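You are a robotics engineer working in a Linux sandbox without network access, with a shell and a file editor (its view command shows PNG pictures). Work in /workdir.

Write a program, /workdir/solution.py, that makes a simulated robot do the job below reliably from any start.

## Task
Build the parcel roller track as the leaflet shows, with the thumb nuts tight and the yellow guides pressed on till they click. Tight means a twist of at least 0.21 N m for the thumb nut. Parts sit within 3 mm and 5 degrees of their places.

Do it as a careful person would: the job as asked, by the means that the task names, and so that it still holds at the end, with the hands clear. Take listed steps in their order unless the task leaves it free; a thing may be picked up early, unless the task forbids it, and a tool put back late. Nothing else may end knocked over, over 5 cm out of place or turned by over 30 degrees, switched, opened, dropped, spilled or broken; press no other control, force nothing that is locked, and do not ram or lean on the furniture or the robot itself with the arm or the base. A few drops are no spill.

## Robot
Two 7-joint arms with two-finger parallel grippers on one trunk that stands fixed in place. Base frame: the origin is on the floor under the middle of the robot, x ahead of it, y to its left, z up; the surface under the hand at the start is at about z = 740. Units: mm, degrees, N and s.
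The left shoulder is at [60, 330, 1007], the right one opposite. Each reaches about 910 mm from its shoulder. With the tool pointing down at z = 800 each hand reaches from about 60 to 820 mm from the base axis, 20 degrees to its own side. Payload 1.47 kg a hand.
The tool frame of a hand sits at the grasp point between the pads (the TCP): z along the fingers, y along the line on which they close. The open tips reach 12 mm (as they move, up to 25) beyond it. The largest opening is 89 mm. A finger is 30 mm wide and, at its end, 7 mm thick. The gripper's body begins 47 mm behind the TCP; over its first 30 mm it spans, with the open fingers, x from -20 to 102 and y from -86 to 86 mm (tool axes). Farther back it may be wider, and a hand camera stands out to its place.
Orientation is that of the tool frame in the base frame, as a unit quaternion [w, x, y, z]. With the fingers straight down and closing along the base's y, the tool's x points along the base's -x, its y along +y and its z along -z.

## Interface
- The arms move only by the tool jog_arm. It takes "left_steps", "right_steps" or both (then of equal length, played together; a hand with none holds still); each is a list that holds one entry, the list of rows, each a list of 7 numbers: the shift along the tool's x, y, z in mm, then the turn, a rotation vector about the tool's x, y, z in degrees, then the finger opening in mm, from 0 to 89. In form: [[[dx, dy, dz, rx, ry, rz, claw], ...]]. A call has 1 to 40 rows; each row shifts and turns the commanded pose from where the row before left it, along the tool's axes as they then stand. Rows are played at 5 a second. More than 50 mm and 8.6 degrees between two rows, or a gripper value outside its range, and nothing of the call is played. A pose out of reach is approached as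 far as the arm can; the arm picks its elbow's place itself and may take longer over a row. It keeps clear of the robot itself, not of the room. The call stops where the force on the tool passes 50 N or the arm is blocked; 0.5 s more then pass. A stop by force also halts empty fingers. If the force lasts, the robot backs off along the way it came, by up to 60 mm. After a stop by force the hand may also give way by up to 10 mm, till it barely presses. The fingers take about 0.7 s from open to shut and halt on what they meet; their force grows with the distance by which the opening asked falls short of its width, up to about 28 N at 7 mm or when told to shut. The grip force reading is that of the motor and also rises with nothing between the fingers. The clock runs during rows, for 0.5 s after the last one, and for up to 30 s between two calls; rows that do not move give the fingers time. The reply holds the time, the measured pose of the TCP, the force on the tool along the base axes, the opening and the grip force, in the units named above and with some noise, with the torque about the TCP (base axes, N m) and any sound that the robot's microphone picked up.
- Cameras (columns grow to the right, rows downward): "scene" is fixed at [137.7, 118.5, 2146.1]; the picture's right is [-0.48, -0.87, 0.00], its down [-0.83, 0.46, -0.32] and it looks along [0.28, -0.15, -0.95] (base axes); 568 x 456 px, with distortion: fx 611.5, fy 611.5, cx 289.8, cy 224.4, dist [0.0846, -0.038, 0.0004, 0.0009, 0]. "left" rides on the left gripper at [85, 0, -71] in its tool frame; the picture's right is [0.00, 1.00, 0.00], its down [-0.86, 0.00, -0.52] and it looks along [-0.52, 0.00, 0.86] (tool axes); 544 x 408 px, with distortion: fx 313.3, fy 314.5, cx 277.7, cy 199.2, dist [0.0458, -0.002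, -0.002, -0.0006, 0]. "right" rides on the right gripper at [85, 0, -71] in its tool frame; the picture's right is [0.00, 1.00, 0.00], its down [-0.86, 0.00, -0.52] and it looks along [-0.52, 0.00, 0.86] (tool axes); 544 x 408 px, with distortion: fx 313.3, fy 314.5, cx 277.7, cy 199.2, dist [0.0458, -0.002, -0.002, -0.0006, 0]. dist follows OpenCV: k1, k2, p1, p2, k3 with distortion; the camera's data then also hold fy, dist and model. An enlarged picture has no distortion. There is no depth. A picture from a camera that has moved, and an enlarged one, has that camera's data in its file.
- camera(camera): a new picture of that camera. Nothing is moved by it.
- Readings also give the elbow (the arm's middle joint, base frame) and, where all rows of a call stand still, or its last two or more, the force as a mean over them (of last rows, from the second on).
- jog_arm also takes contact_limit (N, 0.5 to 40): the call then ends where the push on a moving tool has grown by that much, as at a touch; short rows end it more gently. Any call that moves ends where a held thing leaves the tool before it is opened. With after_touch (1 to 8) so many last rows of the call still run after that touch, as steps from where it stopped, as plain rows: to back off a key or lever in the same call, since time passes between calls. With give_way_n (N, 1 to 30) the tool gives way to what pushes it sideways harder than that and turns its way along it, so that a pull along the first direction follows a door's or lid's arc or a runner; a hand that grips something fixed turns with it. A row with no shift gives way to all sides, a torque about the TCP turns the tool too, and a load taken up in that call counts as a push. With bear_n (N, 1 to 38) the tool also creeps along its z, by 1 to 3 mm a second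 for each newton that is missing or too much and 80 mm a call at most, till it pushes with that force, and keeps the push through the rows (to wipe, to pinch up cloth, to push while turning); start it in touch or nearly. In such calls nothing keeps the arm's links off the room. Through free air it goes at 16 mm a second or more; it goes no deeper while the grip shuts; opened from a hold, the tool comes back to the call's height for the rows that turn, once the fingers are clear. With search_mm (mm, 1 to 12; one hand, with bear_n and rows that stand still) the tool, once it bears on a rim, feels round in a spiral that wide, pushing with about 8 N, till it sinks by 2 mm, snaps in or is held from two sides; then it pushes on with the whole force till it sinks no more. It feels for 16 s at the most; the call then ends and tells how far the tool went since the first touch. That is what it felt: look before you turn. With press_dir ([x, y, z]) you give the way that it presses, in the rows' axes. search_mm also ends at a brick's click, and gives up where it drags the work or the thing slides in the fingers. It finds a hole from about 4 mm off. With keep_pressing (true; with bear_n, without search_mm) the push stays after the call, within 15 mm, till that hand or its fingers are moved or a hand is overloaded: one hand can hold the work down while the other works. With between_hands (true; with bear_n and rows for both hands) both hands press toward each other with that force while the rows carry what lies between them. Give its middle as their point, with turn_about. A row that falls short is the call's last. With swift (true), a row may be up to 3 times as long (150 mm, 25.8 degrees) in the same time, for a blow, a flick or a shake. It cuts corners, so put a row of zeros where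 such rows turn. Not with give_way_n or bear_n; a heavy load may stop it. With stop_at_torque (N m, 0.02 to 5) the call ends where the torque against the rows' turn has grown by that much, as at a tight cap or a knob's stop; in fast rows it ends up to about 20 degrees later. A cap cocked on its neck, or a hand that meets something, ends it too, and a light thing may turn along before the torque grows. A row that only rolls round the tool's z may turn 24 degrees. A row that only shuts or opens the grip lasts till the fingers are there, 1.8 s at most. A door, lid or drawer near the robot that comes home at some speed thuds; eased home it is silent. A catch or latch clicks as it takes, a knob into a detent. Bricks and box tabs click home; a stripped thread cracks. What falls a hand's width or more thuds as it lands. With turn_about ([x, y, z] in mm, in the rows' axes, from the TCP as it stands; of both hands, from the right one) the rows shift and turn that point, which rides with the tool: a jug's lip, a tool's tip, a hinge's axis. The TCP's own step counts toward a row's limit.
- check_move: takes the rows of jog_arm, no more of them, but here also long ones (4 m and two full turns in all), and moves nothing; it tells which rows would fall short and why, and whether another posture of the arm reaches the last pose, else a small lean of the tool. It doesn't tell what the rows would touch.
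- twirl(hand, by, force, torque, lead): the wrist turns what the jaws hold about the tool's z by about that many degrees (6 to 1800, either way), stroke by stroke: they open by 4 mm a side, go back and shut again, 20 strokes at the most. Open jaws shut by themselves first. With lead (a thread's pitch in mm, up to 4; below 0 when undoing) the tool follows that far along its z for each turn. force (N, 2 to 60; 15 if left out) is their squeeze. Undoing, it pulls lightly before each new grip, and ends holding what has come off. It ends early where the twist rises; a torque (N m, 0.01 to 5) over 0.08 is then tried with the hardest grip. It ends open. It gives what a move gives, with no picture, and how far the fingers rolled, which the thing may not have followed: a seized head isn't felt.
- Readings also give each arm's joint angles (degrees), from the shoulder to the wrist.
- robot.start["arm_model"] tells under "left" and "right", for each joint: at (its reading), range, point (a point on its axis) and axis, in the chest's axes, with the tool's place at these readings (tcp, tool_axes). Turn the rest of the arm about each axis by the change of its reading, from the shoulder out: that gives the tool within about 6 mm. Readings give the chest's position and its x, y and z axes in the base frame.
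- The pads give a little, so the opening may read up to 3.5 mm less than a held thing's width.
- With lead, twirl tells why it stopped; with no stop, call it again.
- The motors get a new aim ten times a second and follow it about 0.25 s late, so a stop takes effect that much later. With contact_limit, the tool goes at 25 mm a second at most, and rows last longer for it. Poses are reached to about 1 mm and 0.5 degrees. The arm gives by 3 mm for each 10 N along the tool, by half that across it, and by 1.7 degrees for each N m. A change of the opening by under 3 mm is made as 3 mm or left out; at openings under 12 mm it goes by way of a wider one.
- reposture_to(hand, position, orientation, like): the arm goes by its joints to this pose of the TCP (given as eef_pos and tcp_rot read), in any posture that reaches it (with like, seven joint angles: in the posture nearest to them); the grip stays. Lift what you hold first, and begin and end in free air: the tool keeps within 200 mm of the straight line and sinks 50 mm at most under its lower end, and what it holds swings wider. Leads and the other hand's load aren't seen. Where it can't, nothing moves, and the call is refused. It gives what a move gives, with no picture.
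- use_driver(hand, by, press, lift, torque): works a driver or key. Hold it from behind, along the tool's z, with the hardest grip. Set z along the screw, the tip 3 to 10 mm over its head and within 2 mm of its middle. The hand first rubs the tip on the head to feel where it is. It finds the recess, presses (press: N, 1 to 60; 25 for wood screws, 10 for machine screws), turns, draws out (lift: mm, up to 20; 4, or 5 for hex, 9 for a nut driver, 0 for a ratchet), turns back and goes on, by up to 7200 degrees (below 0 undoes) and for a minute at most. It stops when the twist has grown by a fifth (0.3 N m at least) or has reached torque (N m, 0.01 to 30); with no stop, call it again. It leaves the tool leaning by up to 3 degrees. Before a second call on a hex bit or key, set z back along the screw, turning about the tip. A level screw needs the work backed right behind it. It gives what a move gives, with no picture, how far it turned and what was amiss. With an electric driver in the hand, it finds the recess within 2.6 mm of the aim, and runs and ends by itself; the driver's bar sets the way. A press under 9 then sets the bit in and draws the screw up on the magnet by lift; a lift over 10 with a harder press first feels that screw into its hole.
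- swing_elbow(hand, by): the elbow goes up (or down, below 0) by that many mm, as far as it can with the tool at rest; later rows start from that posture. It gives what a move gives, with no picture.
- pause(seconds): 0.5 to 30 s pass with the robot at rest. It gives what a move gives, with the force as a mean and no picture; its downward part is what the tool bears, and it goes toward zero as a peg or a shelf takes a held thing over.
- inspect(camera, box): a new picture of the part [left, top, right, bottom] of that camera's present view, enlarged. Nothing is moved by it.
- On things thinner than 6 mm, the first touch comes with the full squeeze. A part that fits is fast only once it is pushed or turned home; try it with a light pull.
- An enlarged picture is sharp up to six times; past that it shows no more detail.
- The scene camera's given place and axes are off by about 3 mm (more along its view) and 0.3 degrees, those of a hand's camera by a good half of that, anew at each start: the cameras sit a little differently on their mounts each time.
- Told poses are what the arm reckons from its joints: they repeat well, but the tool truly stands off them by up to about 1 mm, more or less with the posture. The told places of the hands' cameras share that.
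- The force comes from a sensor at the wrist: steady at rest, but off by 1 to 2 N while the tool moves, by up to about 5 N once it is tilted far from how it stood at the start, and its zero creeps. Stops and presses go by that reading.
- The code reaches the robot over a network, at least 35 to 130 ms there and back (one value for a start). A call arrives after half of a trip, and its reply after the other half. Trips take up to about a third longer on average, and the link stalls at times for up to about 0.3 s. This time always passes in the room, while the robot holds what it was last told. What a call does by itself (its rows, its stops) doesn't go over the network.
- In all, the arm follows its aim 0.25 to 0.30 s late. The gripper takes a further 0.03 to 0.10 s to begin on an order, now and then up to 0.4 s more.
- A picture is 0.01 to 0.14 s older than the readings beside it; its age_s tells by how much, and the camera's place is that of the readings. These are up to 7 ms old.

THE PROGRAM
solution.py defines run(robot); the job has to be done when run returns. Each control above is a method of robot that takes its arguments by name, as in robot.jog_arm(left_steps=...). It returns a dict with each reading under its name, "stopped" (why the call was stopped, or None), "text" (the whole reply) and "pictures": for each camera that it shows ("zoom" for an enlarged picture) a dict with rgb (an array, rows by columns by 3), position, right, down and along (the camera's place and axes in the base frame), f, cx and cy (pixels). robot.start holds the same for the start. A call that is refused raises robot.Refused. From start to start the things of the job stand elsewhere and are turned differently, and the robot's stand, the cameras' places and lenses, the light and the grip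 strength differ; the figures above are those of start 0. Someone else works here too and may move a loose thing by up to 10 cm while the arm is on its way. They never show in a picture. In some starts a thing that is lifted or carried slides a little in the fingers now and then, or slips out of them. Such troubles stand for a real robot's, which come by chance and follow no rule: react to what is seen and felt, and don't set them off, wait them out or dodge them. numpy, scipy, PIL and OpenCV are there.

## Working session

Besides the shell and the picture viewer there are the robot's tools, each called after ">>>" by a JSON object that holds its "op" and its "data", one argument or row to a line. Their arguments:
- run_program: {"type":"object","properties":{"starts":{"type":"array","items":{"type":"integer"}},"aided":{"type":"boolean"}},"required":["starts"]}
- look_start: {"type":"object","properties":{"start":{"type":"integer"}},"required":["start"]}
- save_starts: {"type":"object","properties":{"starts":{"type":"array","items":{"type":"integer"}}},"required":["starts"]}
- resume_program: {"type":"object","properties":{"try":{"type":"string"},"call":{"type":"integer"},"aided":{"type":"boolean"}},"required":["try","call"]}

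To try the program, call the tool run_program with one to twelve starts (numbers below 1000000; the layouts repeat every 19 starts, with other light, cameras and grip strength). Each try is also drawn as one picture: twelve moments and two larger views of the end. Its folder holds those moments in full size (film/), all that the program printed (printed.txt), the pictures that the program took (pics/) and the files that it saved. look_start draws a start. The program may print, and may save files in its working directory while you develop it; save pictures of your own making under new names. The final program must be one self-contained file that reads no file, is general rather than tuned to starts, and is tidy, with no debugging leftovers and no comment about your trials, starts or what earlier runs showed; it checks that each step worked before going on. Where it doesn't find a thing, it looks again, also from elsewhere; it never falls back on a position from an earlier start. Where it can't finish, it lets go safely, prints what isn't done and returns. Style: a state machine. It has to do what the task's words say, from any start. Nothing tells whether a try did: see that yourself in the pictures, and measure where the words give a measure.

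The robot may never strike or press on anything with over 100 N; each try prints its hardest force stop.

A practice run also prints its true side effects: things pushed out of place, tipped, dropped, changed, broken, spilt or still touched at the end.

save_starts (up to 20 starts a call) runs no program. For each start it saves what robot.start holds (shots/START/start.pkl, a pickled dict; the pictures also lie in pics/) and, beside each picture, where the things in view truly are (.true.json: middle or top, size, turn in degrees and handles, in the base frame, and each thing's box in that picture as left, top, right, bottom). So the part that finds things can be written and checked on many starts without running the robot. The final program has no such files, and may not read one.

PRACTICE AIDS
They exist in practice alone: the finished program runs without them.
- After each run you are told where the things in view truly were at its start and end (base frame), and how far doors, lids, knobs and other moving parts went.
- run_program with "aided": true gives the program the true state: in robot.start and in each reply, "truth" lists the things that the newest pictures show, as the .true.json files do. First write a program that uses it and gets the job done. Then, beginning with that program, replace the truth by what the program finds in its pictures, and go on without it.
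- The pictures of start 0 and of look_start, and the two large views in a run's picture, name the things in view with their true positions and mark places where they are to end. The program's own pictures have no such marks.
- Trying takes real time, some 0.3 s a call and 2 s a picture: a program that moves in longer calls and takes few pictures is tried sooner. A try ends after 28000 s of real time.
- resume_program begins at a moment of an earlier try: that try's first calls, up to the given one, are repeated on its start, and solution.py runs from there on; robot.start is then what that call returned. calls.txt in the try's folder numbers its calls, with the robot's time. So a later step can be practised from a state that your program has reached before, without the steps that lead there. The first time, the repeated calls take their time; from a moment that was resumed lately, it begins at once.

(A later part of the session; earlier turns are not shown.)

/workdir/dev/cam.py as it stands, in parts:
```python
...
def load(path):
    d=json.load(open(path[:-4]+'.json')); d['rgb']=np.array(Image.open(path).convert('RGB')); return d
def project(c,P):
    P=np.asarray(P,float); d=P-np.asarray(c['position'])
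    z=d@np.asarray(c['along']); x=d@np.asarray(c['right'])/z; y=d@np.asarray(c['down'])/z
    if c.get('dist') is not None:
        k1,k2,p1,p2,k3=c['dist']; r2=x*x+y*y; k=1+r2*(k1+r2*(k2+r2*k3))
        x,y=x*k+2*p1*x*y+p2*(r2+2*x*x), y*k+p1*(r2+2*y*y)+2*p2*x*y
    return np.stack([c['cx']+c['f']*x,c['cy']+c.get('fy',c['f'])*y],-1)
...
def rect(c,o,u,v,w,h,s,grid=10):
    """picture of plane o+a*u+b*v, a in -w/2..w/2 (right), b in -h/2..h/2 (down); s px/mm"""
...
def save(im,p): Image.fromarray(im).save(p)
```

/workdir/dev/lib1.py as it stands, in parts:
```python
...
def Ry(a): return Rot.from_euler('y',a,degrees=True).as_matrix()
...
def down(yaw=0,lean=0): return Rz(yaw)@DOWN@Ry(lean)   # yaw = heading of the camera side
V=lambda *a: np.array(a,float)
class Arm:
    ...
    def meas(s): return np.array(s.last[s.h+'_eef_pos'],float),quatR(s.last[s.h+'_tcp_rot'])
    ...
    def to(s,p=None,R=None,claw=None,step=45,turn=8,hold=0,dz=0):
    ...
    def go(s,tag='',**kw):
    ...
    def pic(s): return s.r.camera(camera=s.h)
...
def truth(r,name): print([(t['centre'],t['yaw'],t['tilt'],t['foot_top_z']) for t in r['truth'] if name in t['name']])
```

View /workdir/view/a.png

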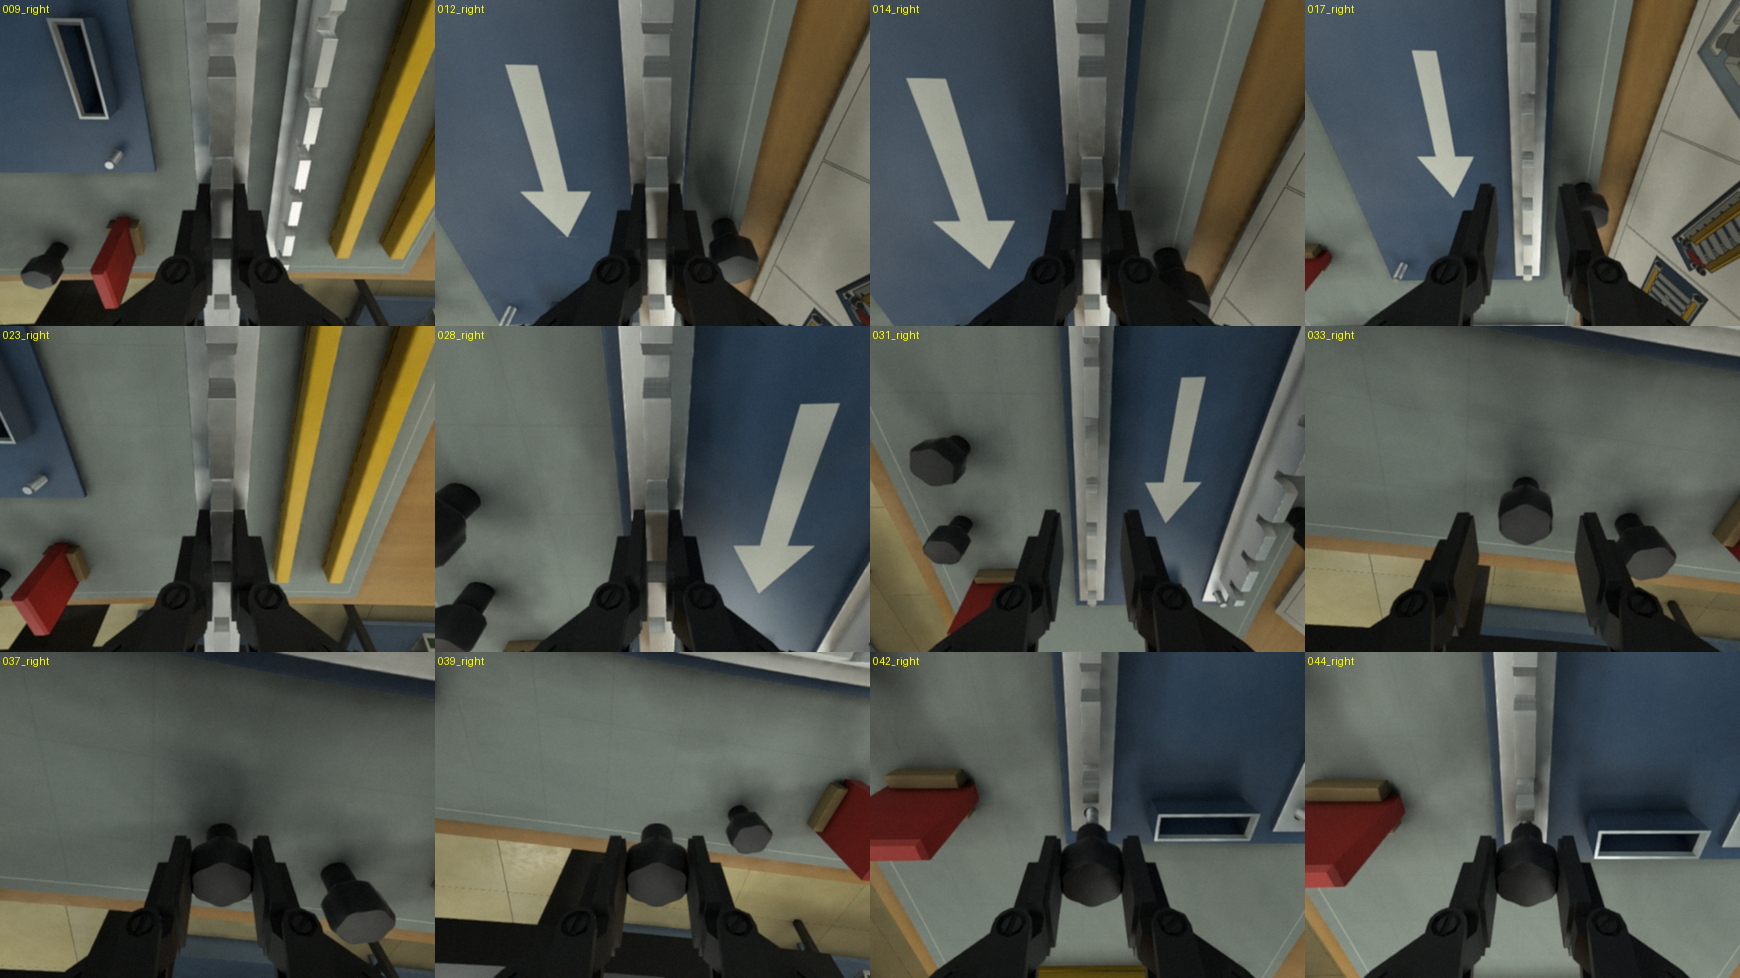

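View /workdir/view/b.png

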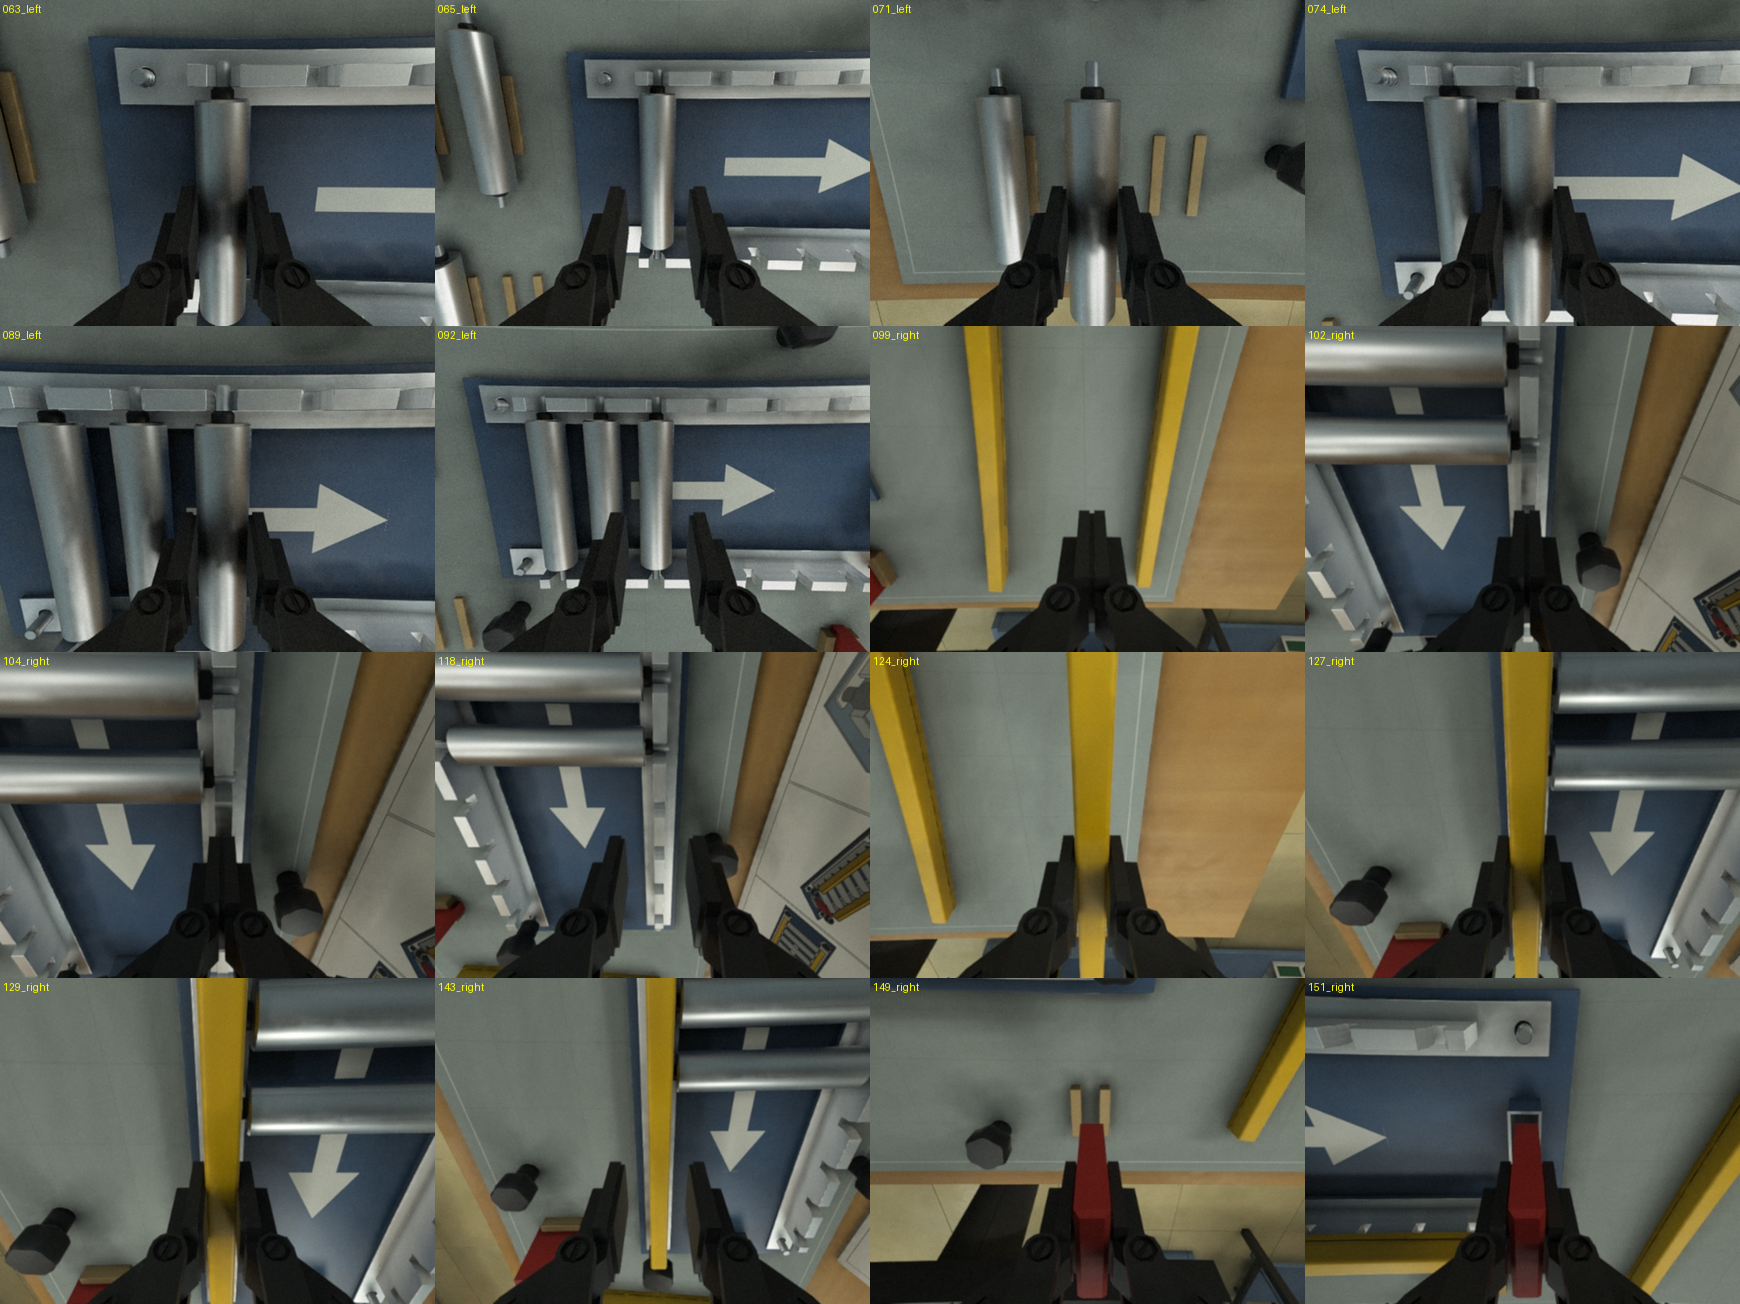

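```bash
cd /workdir; cat > dev/a5.py <<'E'
def run(robot):
    A=Arm(robot,'right'); A.p=V(569,-272,808); A.R=down(90); A.claw=0
    truth(A.pic(),'nut')
    A.to(claw=44,hold=1).go()
    T=Ry(-12); S=V(569,-272,0); top=804
    def pose(h): 
        R=T@down(h); return S+[0,0,top-7]-21.3*R[:,2],R
    A.to(*pose(120)).go('tilted')
    for k in range(42):
        A.to(*pose(120),claw=44,turn=23).to(claw=0,hold=1)
        p,R=pose(60); A.to(p,R,turn=21,hold=2)
        rows,A.rows=A.rows,[]
        r=A.last=robot.jog_arm(right_steps=[rows])
        F=np.array(r['right_contact_force']); M=np.array(r['right_wrist_torque'])+np.cross((A.meas()[0]-S-[0,0,top-7])/1000,F)
        print(k,F,M,r['right_width'],r['stopped'],r['clock'],[l for l in r['text'].split('\n') if 'heard' in l])
        if k%6==0: print([(t['centre'],t['yaw'],t['tilt']) for t in A.pic()['truth'] if 'nut' in t['name'] and t['centre'][1]<-260])
        A.to(claw=44,hold=0)
        top=max(797,top-1.25/6)
        if M[2]>0.25 or r['stopped']: break
    A.to(claw=44,hold=1).to(dz=60).go()
    truth(A.pic(),'nut')
E
cat dev/lib1.py dev/a5.py > solution.py
```

```text
(no output)
```

>>> {"op": "resume_program", "data": {
  "try": "runs/010_start7",
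  "call": 38,
  "aided": true
}}

```text
start 7: the program ran to its end; ended at 208 s after 46 calls; force stops 0; side effects: none; picture: runs/015_start7/film.png
truly, at the start (base frame, mm): notched rail middle [585.0, -355.0, 766.0], turned 0.0 degrees; notched rail middle [585.0, -415.0, 766.0], turned 0.0 degrees; steel roller middle [673.0, 120.0, 761.0], turned -90.0 degrees; steel roller middle [497.0, 120.0, 761.0], turned -90.0 degrees; steel roller middle [673.0, 178.0, 761.0], turned -90.0 degrees; steel roller middle [497.0, 178.0, 761.0], turned -90.0 degrees; steel roller middle [673.0, 236.0, 761.0], turned -90.0 degrees; steel roller middle [497.0, 236.0, 761.0], turned -90.0 degrees; steel roller middle [673.0, 294.0, 761.0], turned -90.0 degrees; end stop middle [470.0, -260.0, 780.0], turned -90.0 degrees; side guide middle [585.0, -475.0, 759.0], turned 0.0 degrees; side guide middle [585.0, -527.0, 759.0], turned 0.0 degrees; thumb nut middle [511.0, 51.0, 767.0], turned -32.0 degrees; thumb nut middle [467.0, -109.0, 767.0], turned -141.0 degrees; thumb nut middle [450.0, -184.0, 767.0], turned 83.0 degrees; thumb nut middle [751.0, -177.0, 767.0], turned -174.0 degrees
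truly, at the end (base frame, mm): notched rail middle [701.0, -120.0, 773.0], turned 90.0 degrees; notched rail middle [569.0, -119.0, 773.0], turned 90.0 degrees; steel roller middle [673.0, 120.0, 761.0], turned -90.0 degrees; steel roller middle [497.0, 120.0, 761.0], turned -90.0 degrees; steel roller middle [673.0, 178.0, 761.0], turned -90.0 degrees; steel roller middle [497.0, 178.0, 761.0], turned -90.0 degrees; steel roller middle [673.0, 236.0, 761.0], turned -90.0 degrees; steel roller middle [497.0, 236.0, 761.0], turned -90.0 degrees; steel roller middle [673.0, 294.0, 761.0], turned -90.0 degrees; end stop middle [470.0, -260.0, 780.0], turned -90.0 degrees; side guide middle [585.0, -475.0, 759.0], turned 0.0 degrees; side guide middle [586.0, -527.0, 759.0], turned 0.0 degrees; thumb nut middle [511.0, 51.0, 767.0], turned -32.0 degrees; thumb nut middle [569.0, -272.0, 778.0], turned -93.0 degrees; thumb nut middle [450.0, -184.0, 767.0], turned 83.0 degrees; thumb nut middle [751.0, -177.0, 767.0], turned -174.0 degrees
  0.5  0.5] [-0.06 -0.12 -0.02] 32.0 None 77.3 []
2 [-3.3  0.1  1. ] [-0.1  -0.24  0.04] 31.6 None 81.2 []
3 [-1.4  0.5  0.3] [-0.08 -0.2  -0.02] 31.6 None 84.8 []
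4 [-2.7  0.8  1. ] [-0.06 -0.07  0.01] 31.2 None 88.7 []
5 [-2.8  0.1  1.2] [-0.04 -0.08  0.02] 31.2 None 92.3 []
6 [-3.1  0.2  1.6] [0.03 0.08 0.04] 31.6 None 96.2 []
[([569.0, -272.0, 784.0], -139.0, 0)]
7 [-2.5  0.3  1.3] [0.05 0.13 0.03] 31.6 None 99.9 []
8 [-3.   0.4  1.4] [-0.04 -0.05  0.01] 32.0 None 103.8 []
9 [-2.9  0.4  1.3] [-0.04 -0.06  0.05] 32.0 None 107.4 []
10 [-3.   0.6  1.4] [-0.03 -0.07  0.04] 32.0 None 111.3 []
11 [-3.4 -1.7  1.7] [-0.03 -0.16 -0.01] 32.0 None 115.3 []
12 [-3.3  0.8  1.3] [-0.16 -0.19  0.03] 32.0 None 118.9 []
[([569.0, -272.0, 783.0], -155.0, 0)]
13 [-3.1  0.5  0.9] [-0.03 -0.07  0.02] 32.0 None 122.7 []
14 [-2.8  0.1  1. ] [-0.15 -0.13  0.02] 31.6 None 126.5 []
15 [-2.9  0.7  0.4] [-0.06 -0.08 -0.01] 31.2 None 130.2 []
16 [-3.   0.6  1.8] [0.01 0.09 0.03] 31.6 None 133.8 []
17 [-3.1 -1.7  1.9] [-0.05  0.03  0.03] 31.6 None 137.5 []
18 [-3.8  0.3  1.1] [-0.02  0.02  0.04] 32.0 None 141.1 []
[([569.0, -272.0, 782.0], -173.0, 0)]
19 [-3.9 -1.6  2. ] [-0.08  0.01  0.03] 32.0 None 145.3 []
20 [-3.2  0.2  1.3] [-0.01 -0.01  0.05] 32.4 None 149.6 []
21 [-3.3 -0.5  0.3] [-0.12 -0.19  0.01] 32.4 None 153.2 []
22 [-3.3  0.8  1.2] [-0.19 -0.16  0.03] 32.0 None 157.2 []
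23 [-3.8  0.2  0.7] [-0.14 -0.18  0.03] 32.0 None 160.9 []
24 [-5.4 -1.7  2.5] [-0.17 -0.19  0.03] 31.2 None 164.5 []
[([569.0, -272.0, 780.0], 165.0, 0)]
25 [-3.4  0.9  1.1] [-0.07  0.07  0.02] 31.6 None 168.7 []
26 [-4.7 -1.4  0.3] [-0.04  0.03  0.03] 32.0 None 172.6 []
27 [-5.5 -2.   2.4] [-0.09  0.02  0.02] 32.0 None 176.6 []
28 [-5.5  0.3  0.4] [ 0.01 -0.    0.04] 32.4 None 180.7 []
29 [-5.2 -0.3  0.4] [-0.1  -0.08  0.01] 32.4 None 184.9 []
30 [-4.5 -1.   0.6] [-0.09 -0.06  0.03] 32.4 None 189.0 []
[([569.0, -272.0, 779.0], 148.0, 0)]
31 [-4.7 -0.9  0.7] [-0.13 -0.16  0.03] 32.4 None 193.2 []
32 [-4.4 -1.3  0.8] [-0.12 -0.15  0.04] 32.0 None 197.3 []
33 [-5.6 -0.9  2.8] [-0.13 -0.09  0.02] 31.6 None 201.6 []
34 [-5.5 -1.5  2.9] [-0.09  0.28  0.49] 32.4 None 205.6 []
 r [ 567.1 -271.9  867.8] e [ 2.53  0.1  -3.03] [ 0.04 -0.03  0.09] F [-0.3, 0.3, 0.4] T [-0.03, -0.04, 0.0] w 43.6 0.0 t 208.0 []
[([511.0, 51.0, 767.0], -32.0, 0, [749.0, 786.0]), ([569.0, -272.0, 778.0], -93.0, 0, [760.0, 797.0]), ([450.0, -184.0, 767.0], 83.0, 0, [749.0, 786.0]), ([751.0, -177.0, 767.0], -174.0, 0, [749.0, 786.0])]
```

```bash
cd /workdir; python - <<'E'
import pickle,numpy as np,sys,cv2
sys.path.insert(0,'dev')
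from cam import *
outs=[]
for s,(bx,by) in ((6,(685,-120)),(16,(635,-120))):
    d=pickle.load(open(f'runs/013_start{s}/scene.pkl','rb'))
    X,Y=np.meshgrid(np.arange(bx+260,bx-300,-1.),np.arange(by+560,by-600,-1.),indexing='ij')
    P=np.stack([X,Y,0*X+758],-1); out=np.zeros(X.shape+(3,),np.uint8)
    for r in d[1:]:
        c=r['pictures']['zoom']; uv=project(c,P).astype(np.float32); h,w=c['rgb'].shape[:2]
        if s==6: print(c['f'],c['cx'],c['cy'],h,w)
        ok=(uv[...,0]>=0)&(uv[...,0]<=w-1)&(uv[...,1]>=0)&(uv[...,1]<=h-1)
        out[ok]=cv2.remap(c['rgb'],uv[...,0],uv[...,1],cv2.INTER_LINEAR)[ok]
    outs.append(out)
save(np.vstack(outs),'view/a.png')
E
```

```text
1635.1 861.1 667.3 453 568
1622.0 858.3 215.9 453 568
1636.8 861.3 -235.3 453 568
1625.8 301.4 667.1 453 568
1618.5 301.3 215.9 453 568
1627.3 301.4 -235.2 453 568
1635.1 -257.9 667.3 453 568
1622.0 -255.5 215.9 453 568
1636.8 -258.2 -235.3 453 568
```

View /workdir/view/a.png

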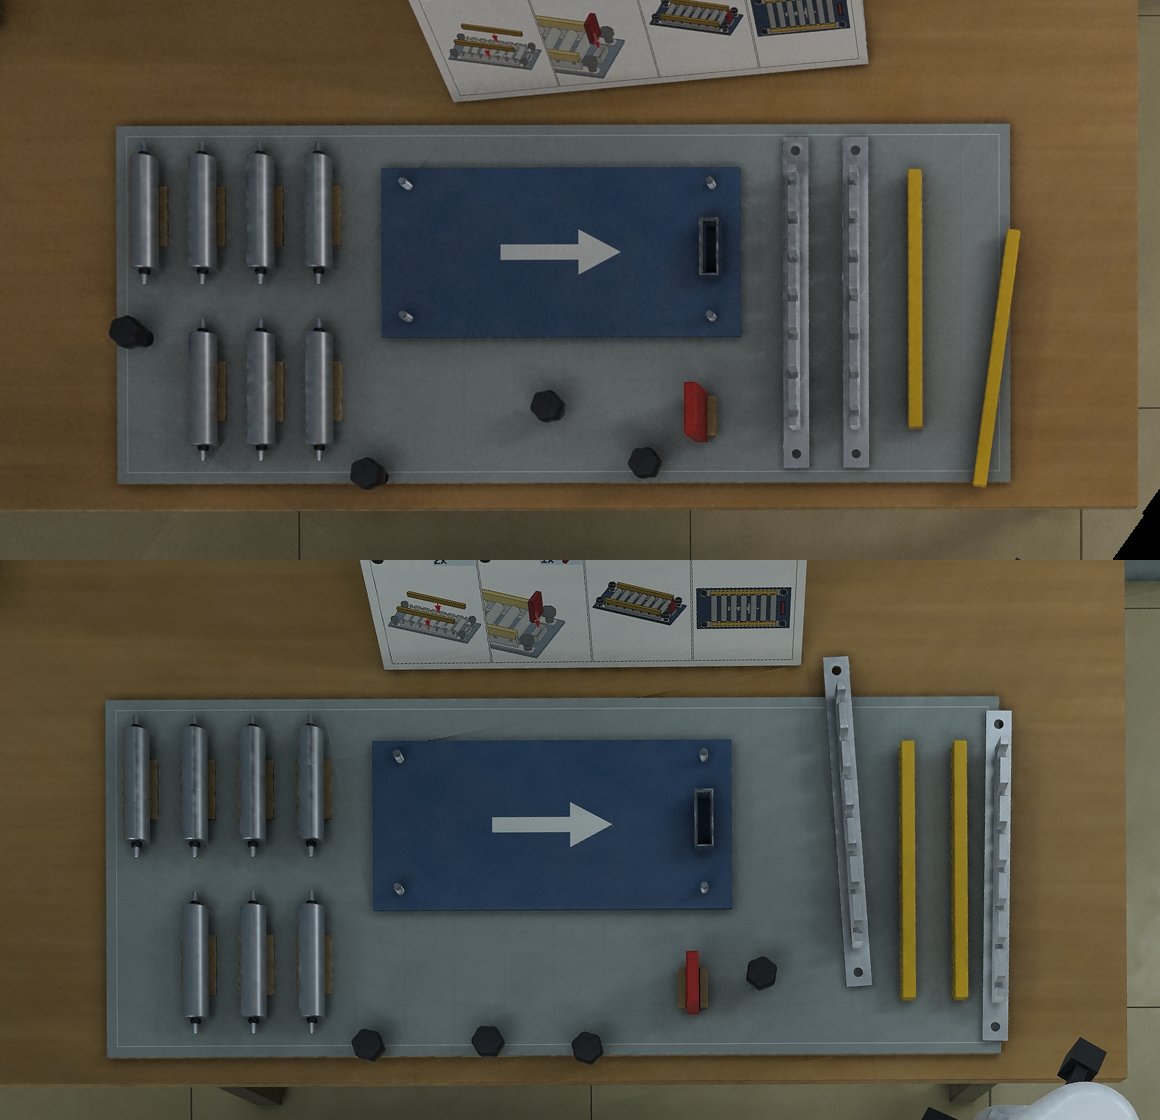

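```bash
cd /workdir; python - <<'E'
import pickle,numpy as np,sys,cv2,json
sys.path.insert(0,'dev')
from cam import *
CAMR=np.array([[0,1,0],[-0.8557,0,-0.5175],[-0.5175,0,0.8557]])
def toolcam(p):
    c=load(p); c=dict(c); c['position']=[85,0,-71.]; c['right'],c['down'],c['along']=CAMR; 
    c['rgb']=(255*(c['rgb']/255.)**0.45).astype(np.uint8); return c
ims=[]
for p in ('runs/012_start7/pics/099_right.png','runs/012_start7/pics/149_right.png','runs/010_start7/pics/033_right.png','runs/006_start0/pics/010_right.png'):
    c=toolcam(p); ims.append(rect(c,[15,0,0],[0,1,0],[0,0,-1],170,70,5,10))
save(np.vstack([np.hstack(ims[:2]),np.hstack(ims[2:])]),'view/a.png')
# camera mount as told, over starts
from scipy.spatial.transform import Rotation as Rot
for s in (0,1,2,3,20,21):
    d=pickle.load(open(f'shots/{s}/start.pkl','rb'))
    for h in ('left',):
        c=d['pictures'][h]; q=d[h+'_tcp_rot']; R=Rot.from_quat([*q[1:],q[0]]).as_matrix()
        print(s,(R.T@(c['position']-np.array(d[h+'_eef_pos']))).round(1),(R.T@c['along']).round(3),c['f'],c['cx'],c['cy'],c['dist'],c['rgb'].shape,d['pictures']['scene']['rgb'].shape)
E
```

```text
0 [ 84.1   0.1 -70.7] [-0.517 -0.001  0.856] 313.3 277.7 199.2 [ 0.0458 -0.002  -0.002  -0.0006  0.    ] (408, 544, 3) (456, 568, 3)
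1 [ 84.7   0.7 -70.7] [-0.518 -0.     0.856] 313.3 277.7 199.2 [ 0.0458 -0.002  -0.002  -0.0006  0.    ] (408, 544, 3) (456, 568, 3)
2 [ 85.3  -1.  -71. ] [-0.516  0.002  0.856] 313.3 277.7 199.2 [ 0.0458 -0.002  -0.002  -0.0006  0.    ] (408, 544, 3) (456, 568, 3)
3 [ 84.3  -0.5 -70.9] [-0.518 -0.     0.856] 313.3 277.7 199.2 [ 0.0458 -0.002  -0.002  -0.0006  0.    ] (408, 544, 3) (456, 568, 3)
20 [ 85.   -1.  -70.7] [-0.517  0.001  0.856] 313.3 277.7 199.2 [ 0.0458 -0.002  -0.002  -0.0006  0.    ] (408, 544, 3) (456, 568, 3)
21 [ 85.6  -0.5 -70.8] [-0.517 -0.002  0.856] 313.3 277.7 199.2 [ 0.0458 -0.002  -0.002  -0.0006  0.    ] (408, 544, 3) (456, 568, 3)
```

View /workdir/view/a.png

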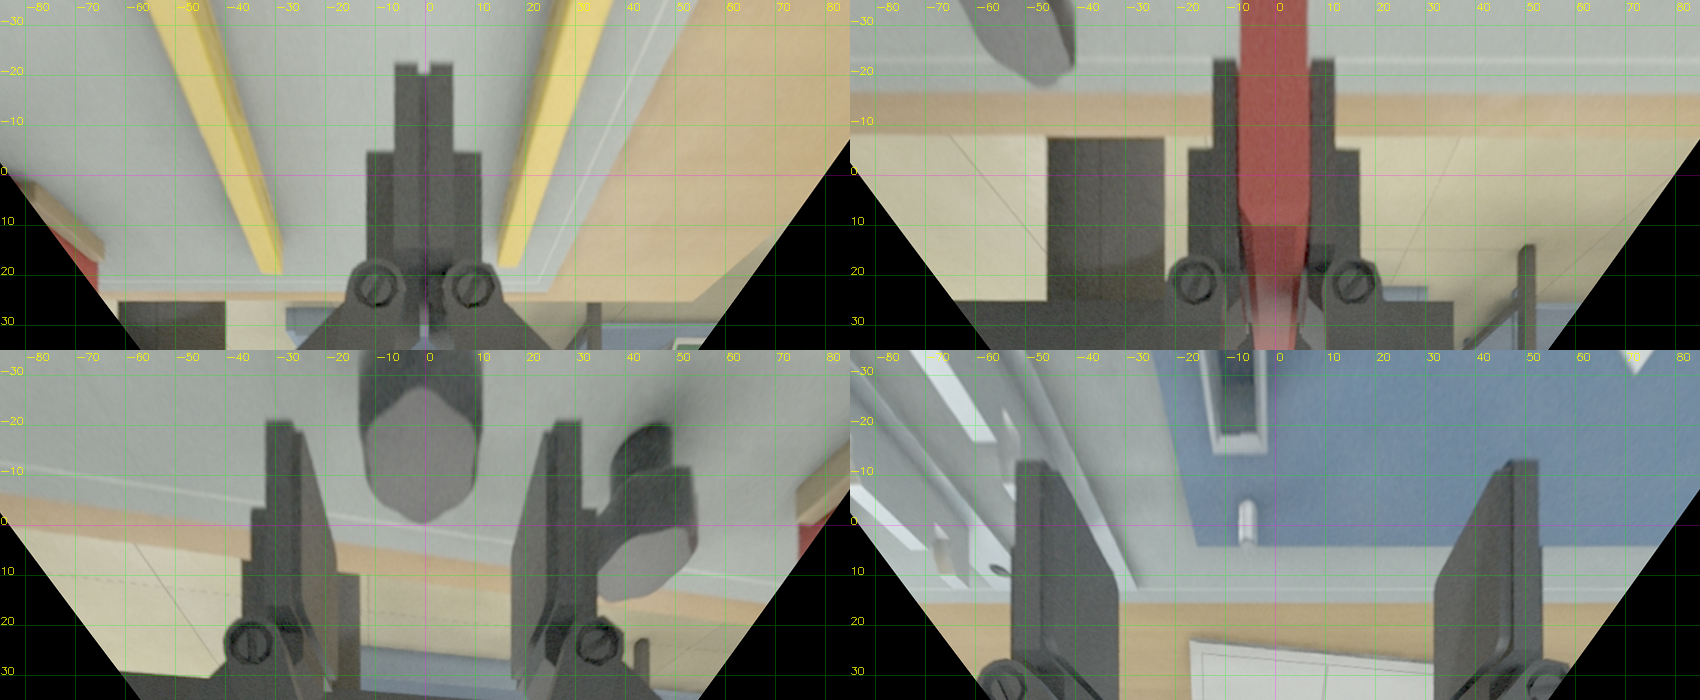

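```bash
cd /workdir; grep -hE '^(over|down|place|lift|grip)' runs/010_start7/printed.txt runs/012_start7/printed.txt | cut -c1-150 | head -42; python - <<'E'
import pickle,numpy as np,sys,cv2,json,glob
sys.path.insert(0,'dev')
from cam import *
BED={0:(635,-120),7:(635,-120),16:(635,-120),1:(735,30),2:(685,-70),10:(685,-70),11:(685,-70),18:(685,-70),3:(635,30),4:(635,-70),14:(635,-70),5:(585,-20),6:(685,-120),17:(685,-120),8:(685,-170),15:(685,-170),9:(585,-120),12:(635,-20),13:(685,-20)}
def col(c,P):
    uv=project(c,P)
    if not (3<uv[0]<c['rgb'].shape[1]-3 and 3<uv[1]<c['rgb'].shape[0]-3): return None
    u,v=uv.round().astype(int); return c['rgb'][v-2:v+3,u-2:u+3].reshape(-1,3).mean(0)
for s in (1,4,6,11,16,18):
    d=pickle.load(open(f'runs/013_start{s}/scene.pkl','rb')); bx,by=BED[s]
    o=[]
    for nm,P in (('mat',(bx+105,by,749)),('mat2',(bx-205,by+420,749)),('bed',(bx+50,by,756)),('arrow',(bx,by-30,756))):
        v=[col(r['pictures'].get('zoom') or r['pictures']['scene'],P) for r in d]
        o.append((nm,[x.round().astype(int).tolist() for x in v if x is not None]))
    print(s,o)
E
```

```text
down r [ 585.2 -354.7  781.4] e [ 0.2  0.3 -0.6] [0.   0.11 0.11] F [0.0, -0.2, 0.0] T [0.04, -0.01, -0.01] w 35.6 0.1 t 10.2 []
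grip r [ 585.3 -354.8  781.5] e [ 0.3  0.2 -0.5] [ 0.   -0.11  0.11] F [0.6, -0.3, 0.1] T [0.04, 0.24, 0.02] w 8.0 27.8 t 12.0 []
lift r [ 585.1 -355.4  861.7] e [ 0.1 -0.4 -0.3] [0.   0.11 0.11] F [0.1, -0.2, -2.3] T [0.03, 0.01, -0.01] w 8.0 27.6 t 14.7 []
over r [ 701.  -119.8  814.5] e [ 0.   0.2 -0.5] [-0.08  0.08  0.16] F [0.0, -0.2, -2.2] T [0.03, 0.0, -0.02] w 8.0 28.1 t 19.9 []
place r [ 700.9 -119.6  788.7] e [-0.1  0.4  8.7] [0.08 0.08 0.08] F [-0.1, -0.5, -1.7] T [0.16, -0.01, 0.01] w 8.0 27.5 t 24.0 ['stopped in row 17 (r
down r [ 584.2 -415.2  782.1] e [-0.8 -0.2  0.1] [ 0.11  0.23 -0.  ] F [0.1, -0.2, 0.3] T [0.03, 0.0, -0.01] w 35.6 0.0 t 31.5 []
grip r [ 584.3 -415.5  782.3] e [-0.7 -0.5  0.3] [ 0.11  0.11 -0.  ] F [0.3, 0.1, 2.1] T [0.01, 0.3, 0.02] w 8.0 27.4 t 33.3 []
lift r [ 584.9 -414.6  862. ] e [-0.1  0.4  0. ] [ 0.11  0.23 -0.  ] F [-0.2, -0.2, -2.3] T [0.04, -0.02, -0.02] w 8.0 27.8 t 36.0 []
over r [ 568.7 -119.9  815. ] e [-0.3  0.1  0. ] [-0.08 -0.08 -0.32] F [-0.2, -0.2, -2.2] T [0.04, -0.03, 0.0] w 8.0 27.9 t 41.2 []
place r [ 569.  -119.4  789.3] e [0.  0.6 9.3] [-0.08 -0.08 -0.16] F [0.0, -0.1, -2.1] T [0.04, -0.08, 0.05] w 8.0 27.9 t 45.2 ['stopped in row 16 (ri
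down r [ 467.  -108.7  792.6] e [0.  0.3 0.6] [-0.11 -0.12  0.18] F [0.0, -0.2, 0.2] T [0.03, 0.0, -0.01] w 49.6 0.0 t 52.1 []
grip r [ 466.9 -108.8  792.4] e [-0.1  0.2  0.4] [-0.11 -0.12  0.18] F [-0.2, -0.1, 0.1] T [0.0, -0.02, -0.01] w 30.8 27.8 t 54.1 []
lift r [ 466.8 -109.3  862.6] e [-0.2 -0.3  0.6] [-0.11 -0.12  0.18] F [-0.3, 0.1, -0.4] T [-0.01, -0.04, -0.01] w 30.8 28.0 t 56.9 []
over r [ 568.9 -272.   825.4] e [-0.1  0.   0.4] [ 0.08 -0.08 -0.16] F [0.0, -0.2, -0.1] T [0.02, -0.01, -0.01] w 30.8 27.7 t 61.1 []
place r [ 568.8 -271.3  811. ] e [-0.2  0.7 11. ] [ 0.08 -0.08 -0.08] F [-1.0, 1.1, 0.4] T [0.06, -0.03, 0.01] w 30.8 28.0 t 65.0 ['stopped in row 16 
down l [493.4 120.5 777.9] e [ 0.4  0.5 -0.1] [-0.14  0.05  0.21] F [-0.1, 0.0, 0.2] T [-0.01, 0.01, 0.0] w 44.0 0.1 t 75.5 []
grip l [493.5 119.9 778.3] e [ 0.5 -0.1  0.3] [-0.14  0.05  0.21] F [-0.1, -2.6, 0.2] T [0.21, 0.0, 0.1] w 35.6 27.8 t 77.4 []
lift l [493.2 119.7 827.7] e [ 0.2 -0.3 -0.3] [-0.14  0.05  0.21] F [0.0, 0.0, -1.2] T [0.0, 0.01, 0.0] w 24.4 28.1 t 79.7 []
over l [631.   -5.6 815.4] e [ 0.   0.4 -0.6] [-0.14  0.05  0.21] F [-0.1, -0.1, -1.2] T [0.01, -0.02, 0.0] w 24.4 27.5 t 82.6 []
place l [631.7  -6.  800. ] e [ 0.7  0.  15. ] [-0.14 -0.06  0.21] F [-0.4, -0.2, 0.2] T [0.0, -0.06, 0.01] w 24.4 27.4 t 85.5 ['stopped in row 11 (le
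down l [493.3 178.4 778.7] e [0.3 0.4 0.7] [-0.03  0.05  0.23] F [0.1, -0.2, 0.1] T [0.02, 0.02, 0.0] w 44.0 0.1 t 91.7 []
grip l [493.  177.9 778.8] e [ 0.  -0.1  0.8] [-0.24  0.05  0.08] F [-0.7, -2.8, -0.1] T [0.03, -0.03, 0.04] w 35.2 27.6 t 93.3 []
lift l [492.9 178.7 828.6] e [-0.1  0.7  0.6] [-0.13  0.05  0.1 ] F [0.0, 0.1, -1.5] T [-0.02, 0.0, -0.01] w 24.4 28.5 t 95.6 []
over l [631.5 -43.8 815.7] e [ 0.5  0.2 -0.3] [-0.13  0.07  0.1 ] F [-0.2, 0.2, -1.2] T [-0.05, -0.03, -0.01] w 24.4 27.8 t 99.0 []
place l [632.  -43.8 798.8] e [ 1.   0.2 13.8] [-0.13  0.05  0.1 ] F [-0.4, 0.0, -0.5] T [0.0, -0.07, 0.0] w 24.4 27.7 t 101.8 ['stopped in row 10 (le
down l [669.3 120.6 778.3] e [0.3 0.6 0.3] [-0.14  0.05  0.21] F [-0.2, -0.2, -0.1] T [0.01, -0.02, 0.01] w 44.0 0.2 t 107.6 []
grip l [669.  119.8 778.3] e [ 0.  -0.2  0.3] [-0.13  0.05  0.1 ] F [0.1, -1.4, 0.0] T [0.02, 0.02, -0.08] w 35.6 28.2 t 109.0 []
lift l [669.5 120.3 828.5] e [0.5 0.3 0.5] [-0.01  0.07  0.11] F [0.0, -0.1, -1.2] T [0.0, 0.01, 0.0] w 24.4 27.5 t 111.3 []
over l [631.5 -82.1 816.3] e [ 0.5 -0.1  0.3] [-0.01  0.07  0.11] F [0.0, -0.2, -1.4] T [0.01, 0.01, 0.0] w 24.4 28.3 t 114.4 []
place l [631.2 -81.9 806.7] e [ 0.2  0.1 21.7] [-0.01  0.18  0.11] F [-0.2, 0.5, -1.4] T [-0.08, -0.02, -0.03] w 24.4 27.2 t 116.6 ['stopped in row 7 
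down r [ 585.3 -475.   778.5] e [ 0.3  0.  -0.5] [ 0.11 -0.11  0.23] F [-0.1, 0.1, 0.3] T [-0.01, -0.02, 0.01] w 35.6 0.1 t 125.1 []
grip r [ 585.3 -475.   778.5] e [ 0.3  0.  -0.5] [ 0.11 -0.11  0.23] F [-0.2, 0.1, 0.3] T [0.0, -0.03, 0.0] w 0.0 23.2 t 126.7 []
lift r [ 585.4 -475.1  858.5] e [ 0.4 -0.1 -0.5] [ 0.11 -0.11  0.23] F [-0.4, 0.0, 0.1] T [0.0, -0.05, 0.0] w 0.0 22.6 t 129.2 []
over r [ 700.4 -119.2  828.4] e [-0.6  0.8  0.4] [ 0.08 -0.08  0.16] F [-0.3, 0.1, 0.3] T [-0.02, -0.05, 0.01] w 0.0 22.7 t 133.9 []
place r [ 700.4 -119.2  814.7] e [-0.6  0.8 14.7] [ 0.08 -0.08  0.16] F [-0.3, 0.2, 0.8] T [-0.05, -0.02, 0.01] w 0.0 22.4 t 138.2 ['stopped in row 17
down r [ 585.6 -526.9  773.7] e [ 0.6  0.1 -5.3] [ 0.   -0.11  0.11] F [-0.6, -0.1, 0.7] T [0.02, 0.0, 0.01] w 36.0 0.1 t 160.1 ['stopped in row 3 (ri
grip r [ 586.1 -527.   774.4] e [1.1 0.  0.7] [-0.11 -0.11  0.11] F [-1.0, 0.4, 1.3] T [-0.05, -0.24, 0.0] w 13.6 27.5 t 161.7 []
lift r [ 585.3 -526.5  854.1] e [0.3 0.5 0.4] [-0.11 -0.11  0.11] F [-0.3, 0.4, -0.7] T [-0.05, -0.07, 0.0] w 13.6 28.3 t 164.1 []
over r [ 568.3 -119.4  827.6] e [-0.7  0.6 -0.4] [-0.   -0.16  0.16] F [-0.5, 0.3, -0.3] T [-0.04, -0.07, 0.01] w 13.6 28.3 t 168.9 []
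place r [ 568.9 -119.5  811.9] e [-0.1  0.5 11.9] [ 0.24 -0.08  0.16] F [-0.5, 0.4, 0.7] T [0.04, -0.07, -0.01] w 13.6 27.7 t 173.6 ['stopped in row 2
down r [ 470.3 -260.2  793.9] e [  0.3  -0.2 -18.1] [0.11 0.   0.23] F [-0.2, 0.3, 0.3] T [-0.05, -0.03, 0.0] w 40.0 0.1 t 195.5 []
grip r [ 470.1 -260.1  793.8] e [  0.1  -0.1 -18.2] [0.11 0.   0.23] F [-0.2, 0.4, 0.2] T [-0.01, -0.04, -0.01] w 12.0 28.0 t 197.2 []
1 [('mat', [[125, 140, 139], [126, 142, 140]]), ('mat2', [[101, 115, 115], [102, 116, 116]]), ('bed', [[57, 81, 109], [60, 84, 111]]), ('arrow', [[192, 205, 201], [195, 208, 203]])]
4 [('mat', [[89, 100, 102], [88, 99, 101]]), ('mat2', [[80, 90, 93], [79, 89, 93]]), ('bed', [[41, 59, 82], [42, 59, 82]]), ('arrow', [[145, 154, 157], [145, 155, 157]])]
6 [('mat', [[75, 80, 80], [79, 85, 85]]), ('mat2', [[76, 82, 83], [77, 83, 84]]), ('bed', [[35, 49, 68], [35, 49, 69]]), ('arrow', [[110, 114, 117], [131, 134, 133]])]
11 [('mat', [[92, 102, 101], [92, 102, 101]]), ('mat2', [[76, 85, 84], [77, 86, 85]]), ('bed', [[42, 59, 79], [43, 59, 78]]), ('arrow', [[142, 149, 147], [144, 151, 148]])]
16 [('mat', [[83, 95, 96], [82, 95, 96]]), ('mat2', [[75, 88, 90], [77, 89, 91]]), ('bed', [[34, 52, 74], [35, 53, 74]]), ('arrow', [[130, 142, 143], [136, 147, 147]])]
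18 [('mat', [[85, 95, 93], [86, 96, 93]]), ('mat2', [[69, 78, 77], [73, 83, 83]]), ('bed', [[36, 53, 71], [37, 53, 73]]), ('arrow', [[131, 139, 134], [133, 141, 136]])]
```

```bash
cd /workdir; python - <<'E'
import pickle,numpy as np,sys,cv2
sys.path.insert(0,'dev')
from cam import *
BED={0:(635,-120),7:(635,-120),16:(635,-120),1:(735,30),2:(685,-70),10:(685,-70),11:(685,-70),18:(685,-70),3:(635,30),4:(635,-70),14:(635,-70),5:(585,-20),6:(685,-120),17:(685,-120),8:(685,-170),15:(685,-170),9:(585,-120),12:(635,-20),13:(685,-20)}
ims=[]
for s in range(19):
    d=pickle.load(open(f'shots/{s}/start.pkl','rb')); bx,by=BED[s]; c=d['pictures']['scene']
    im=rect(c,[bx+130,by,740],[0,-1,0],[-1,0,0],1400,900,0.3,0); cv2.putText(im,str(s),(3,15),0,.5,(255,255,0)); ims.append(im)
ims.append(ims[0]*0)
save(np.vstack([np.hstack(ims[i:i+4]) for i in range(0,20,4)]),'view/a.png')
E
```

```text
(no output)
```

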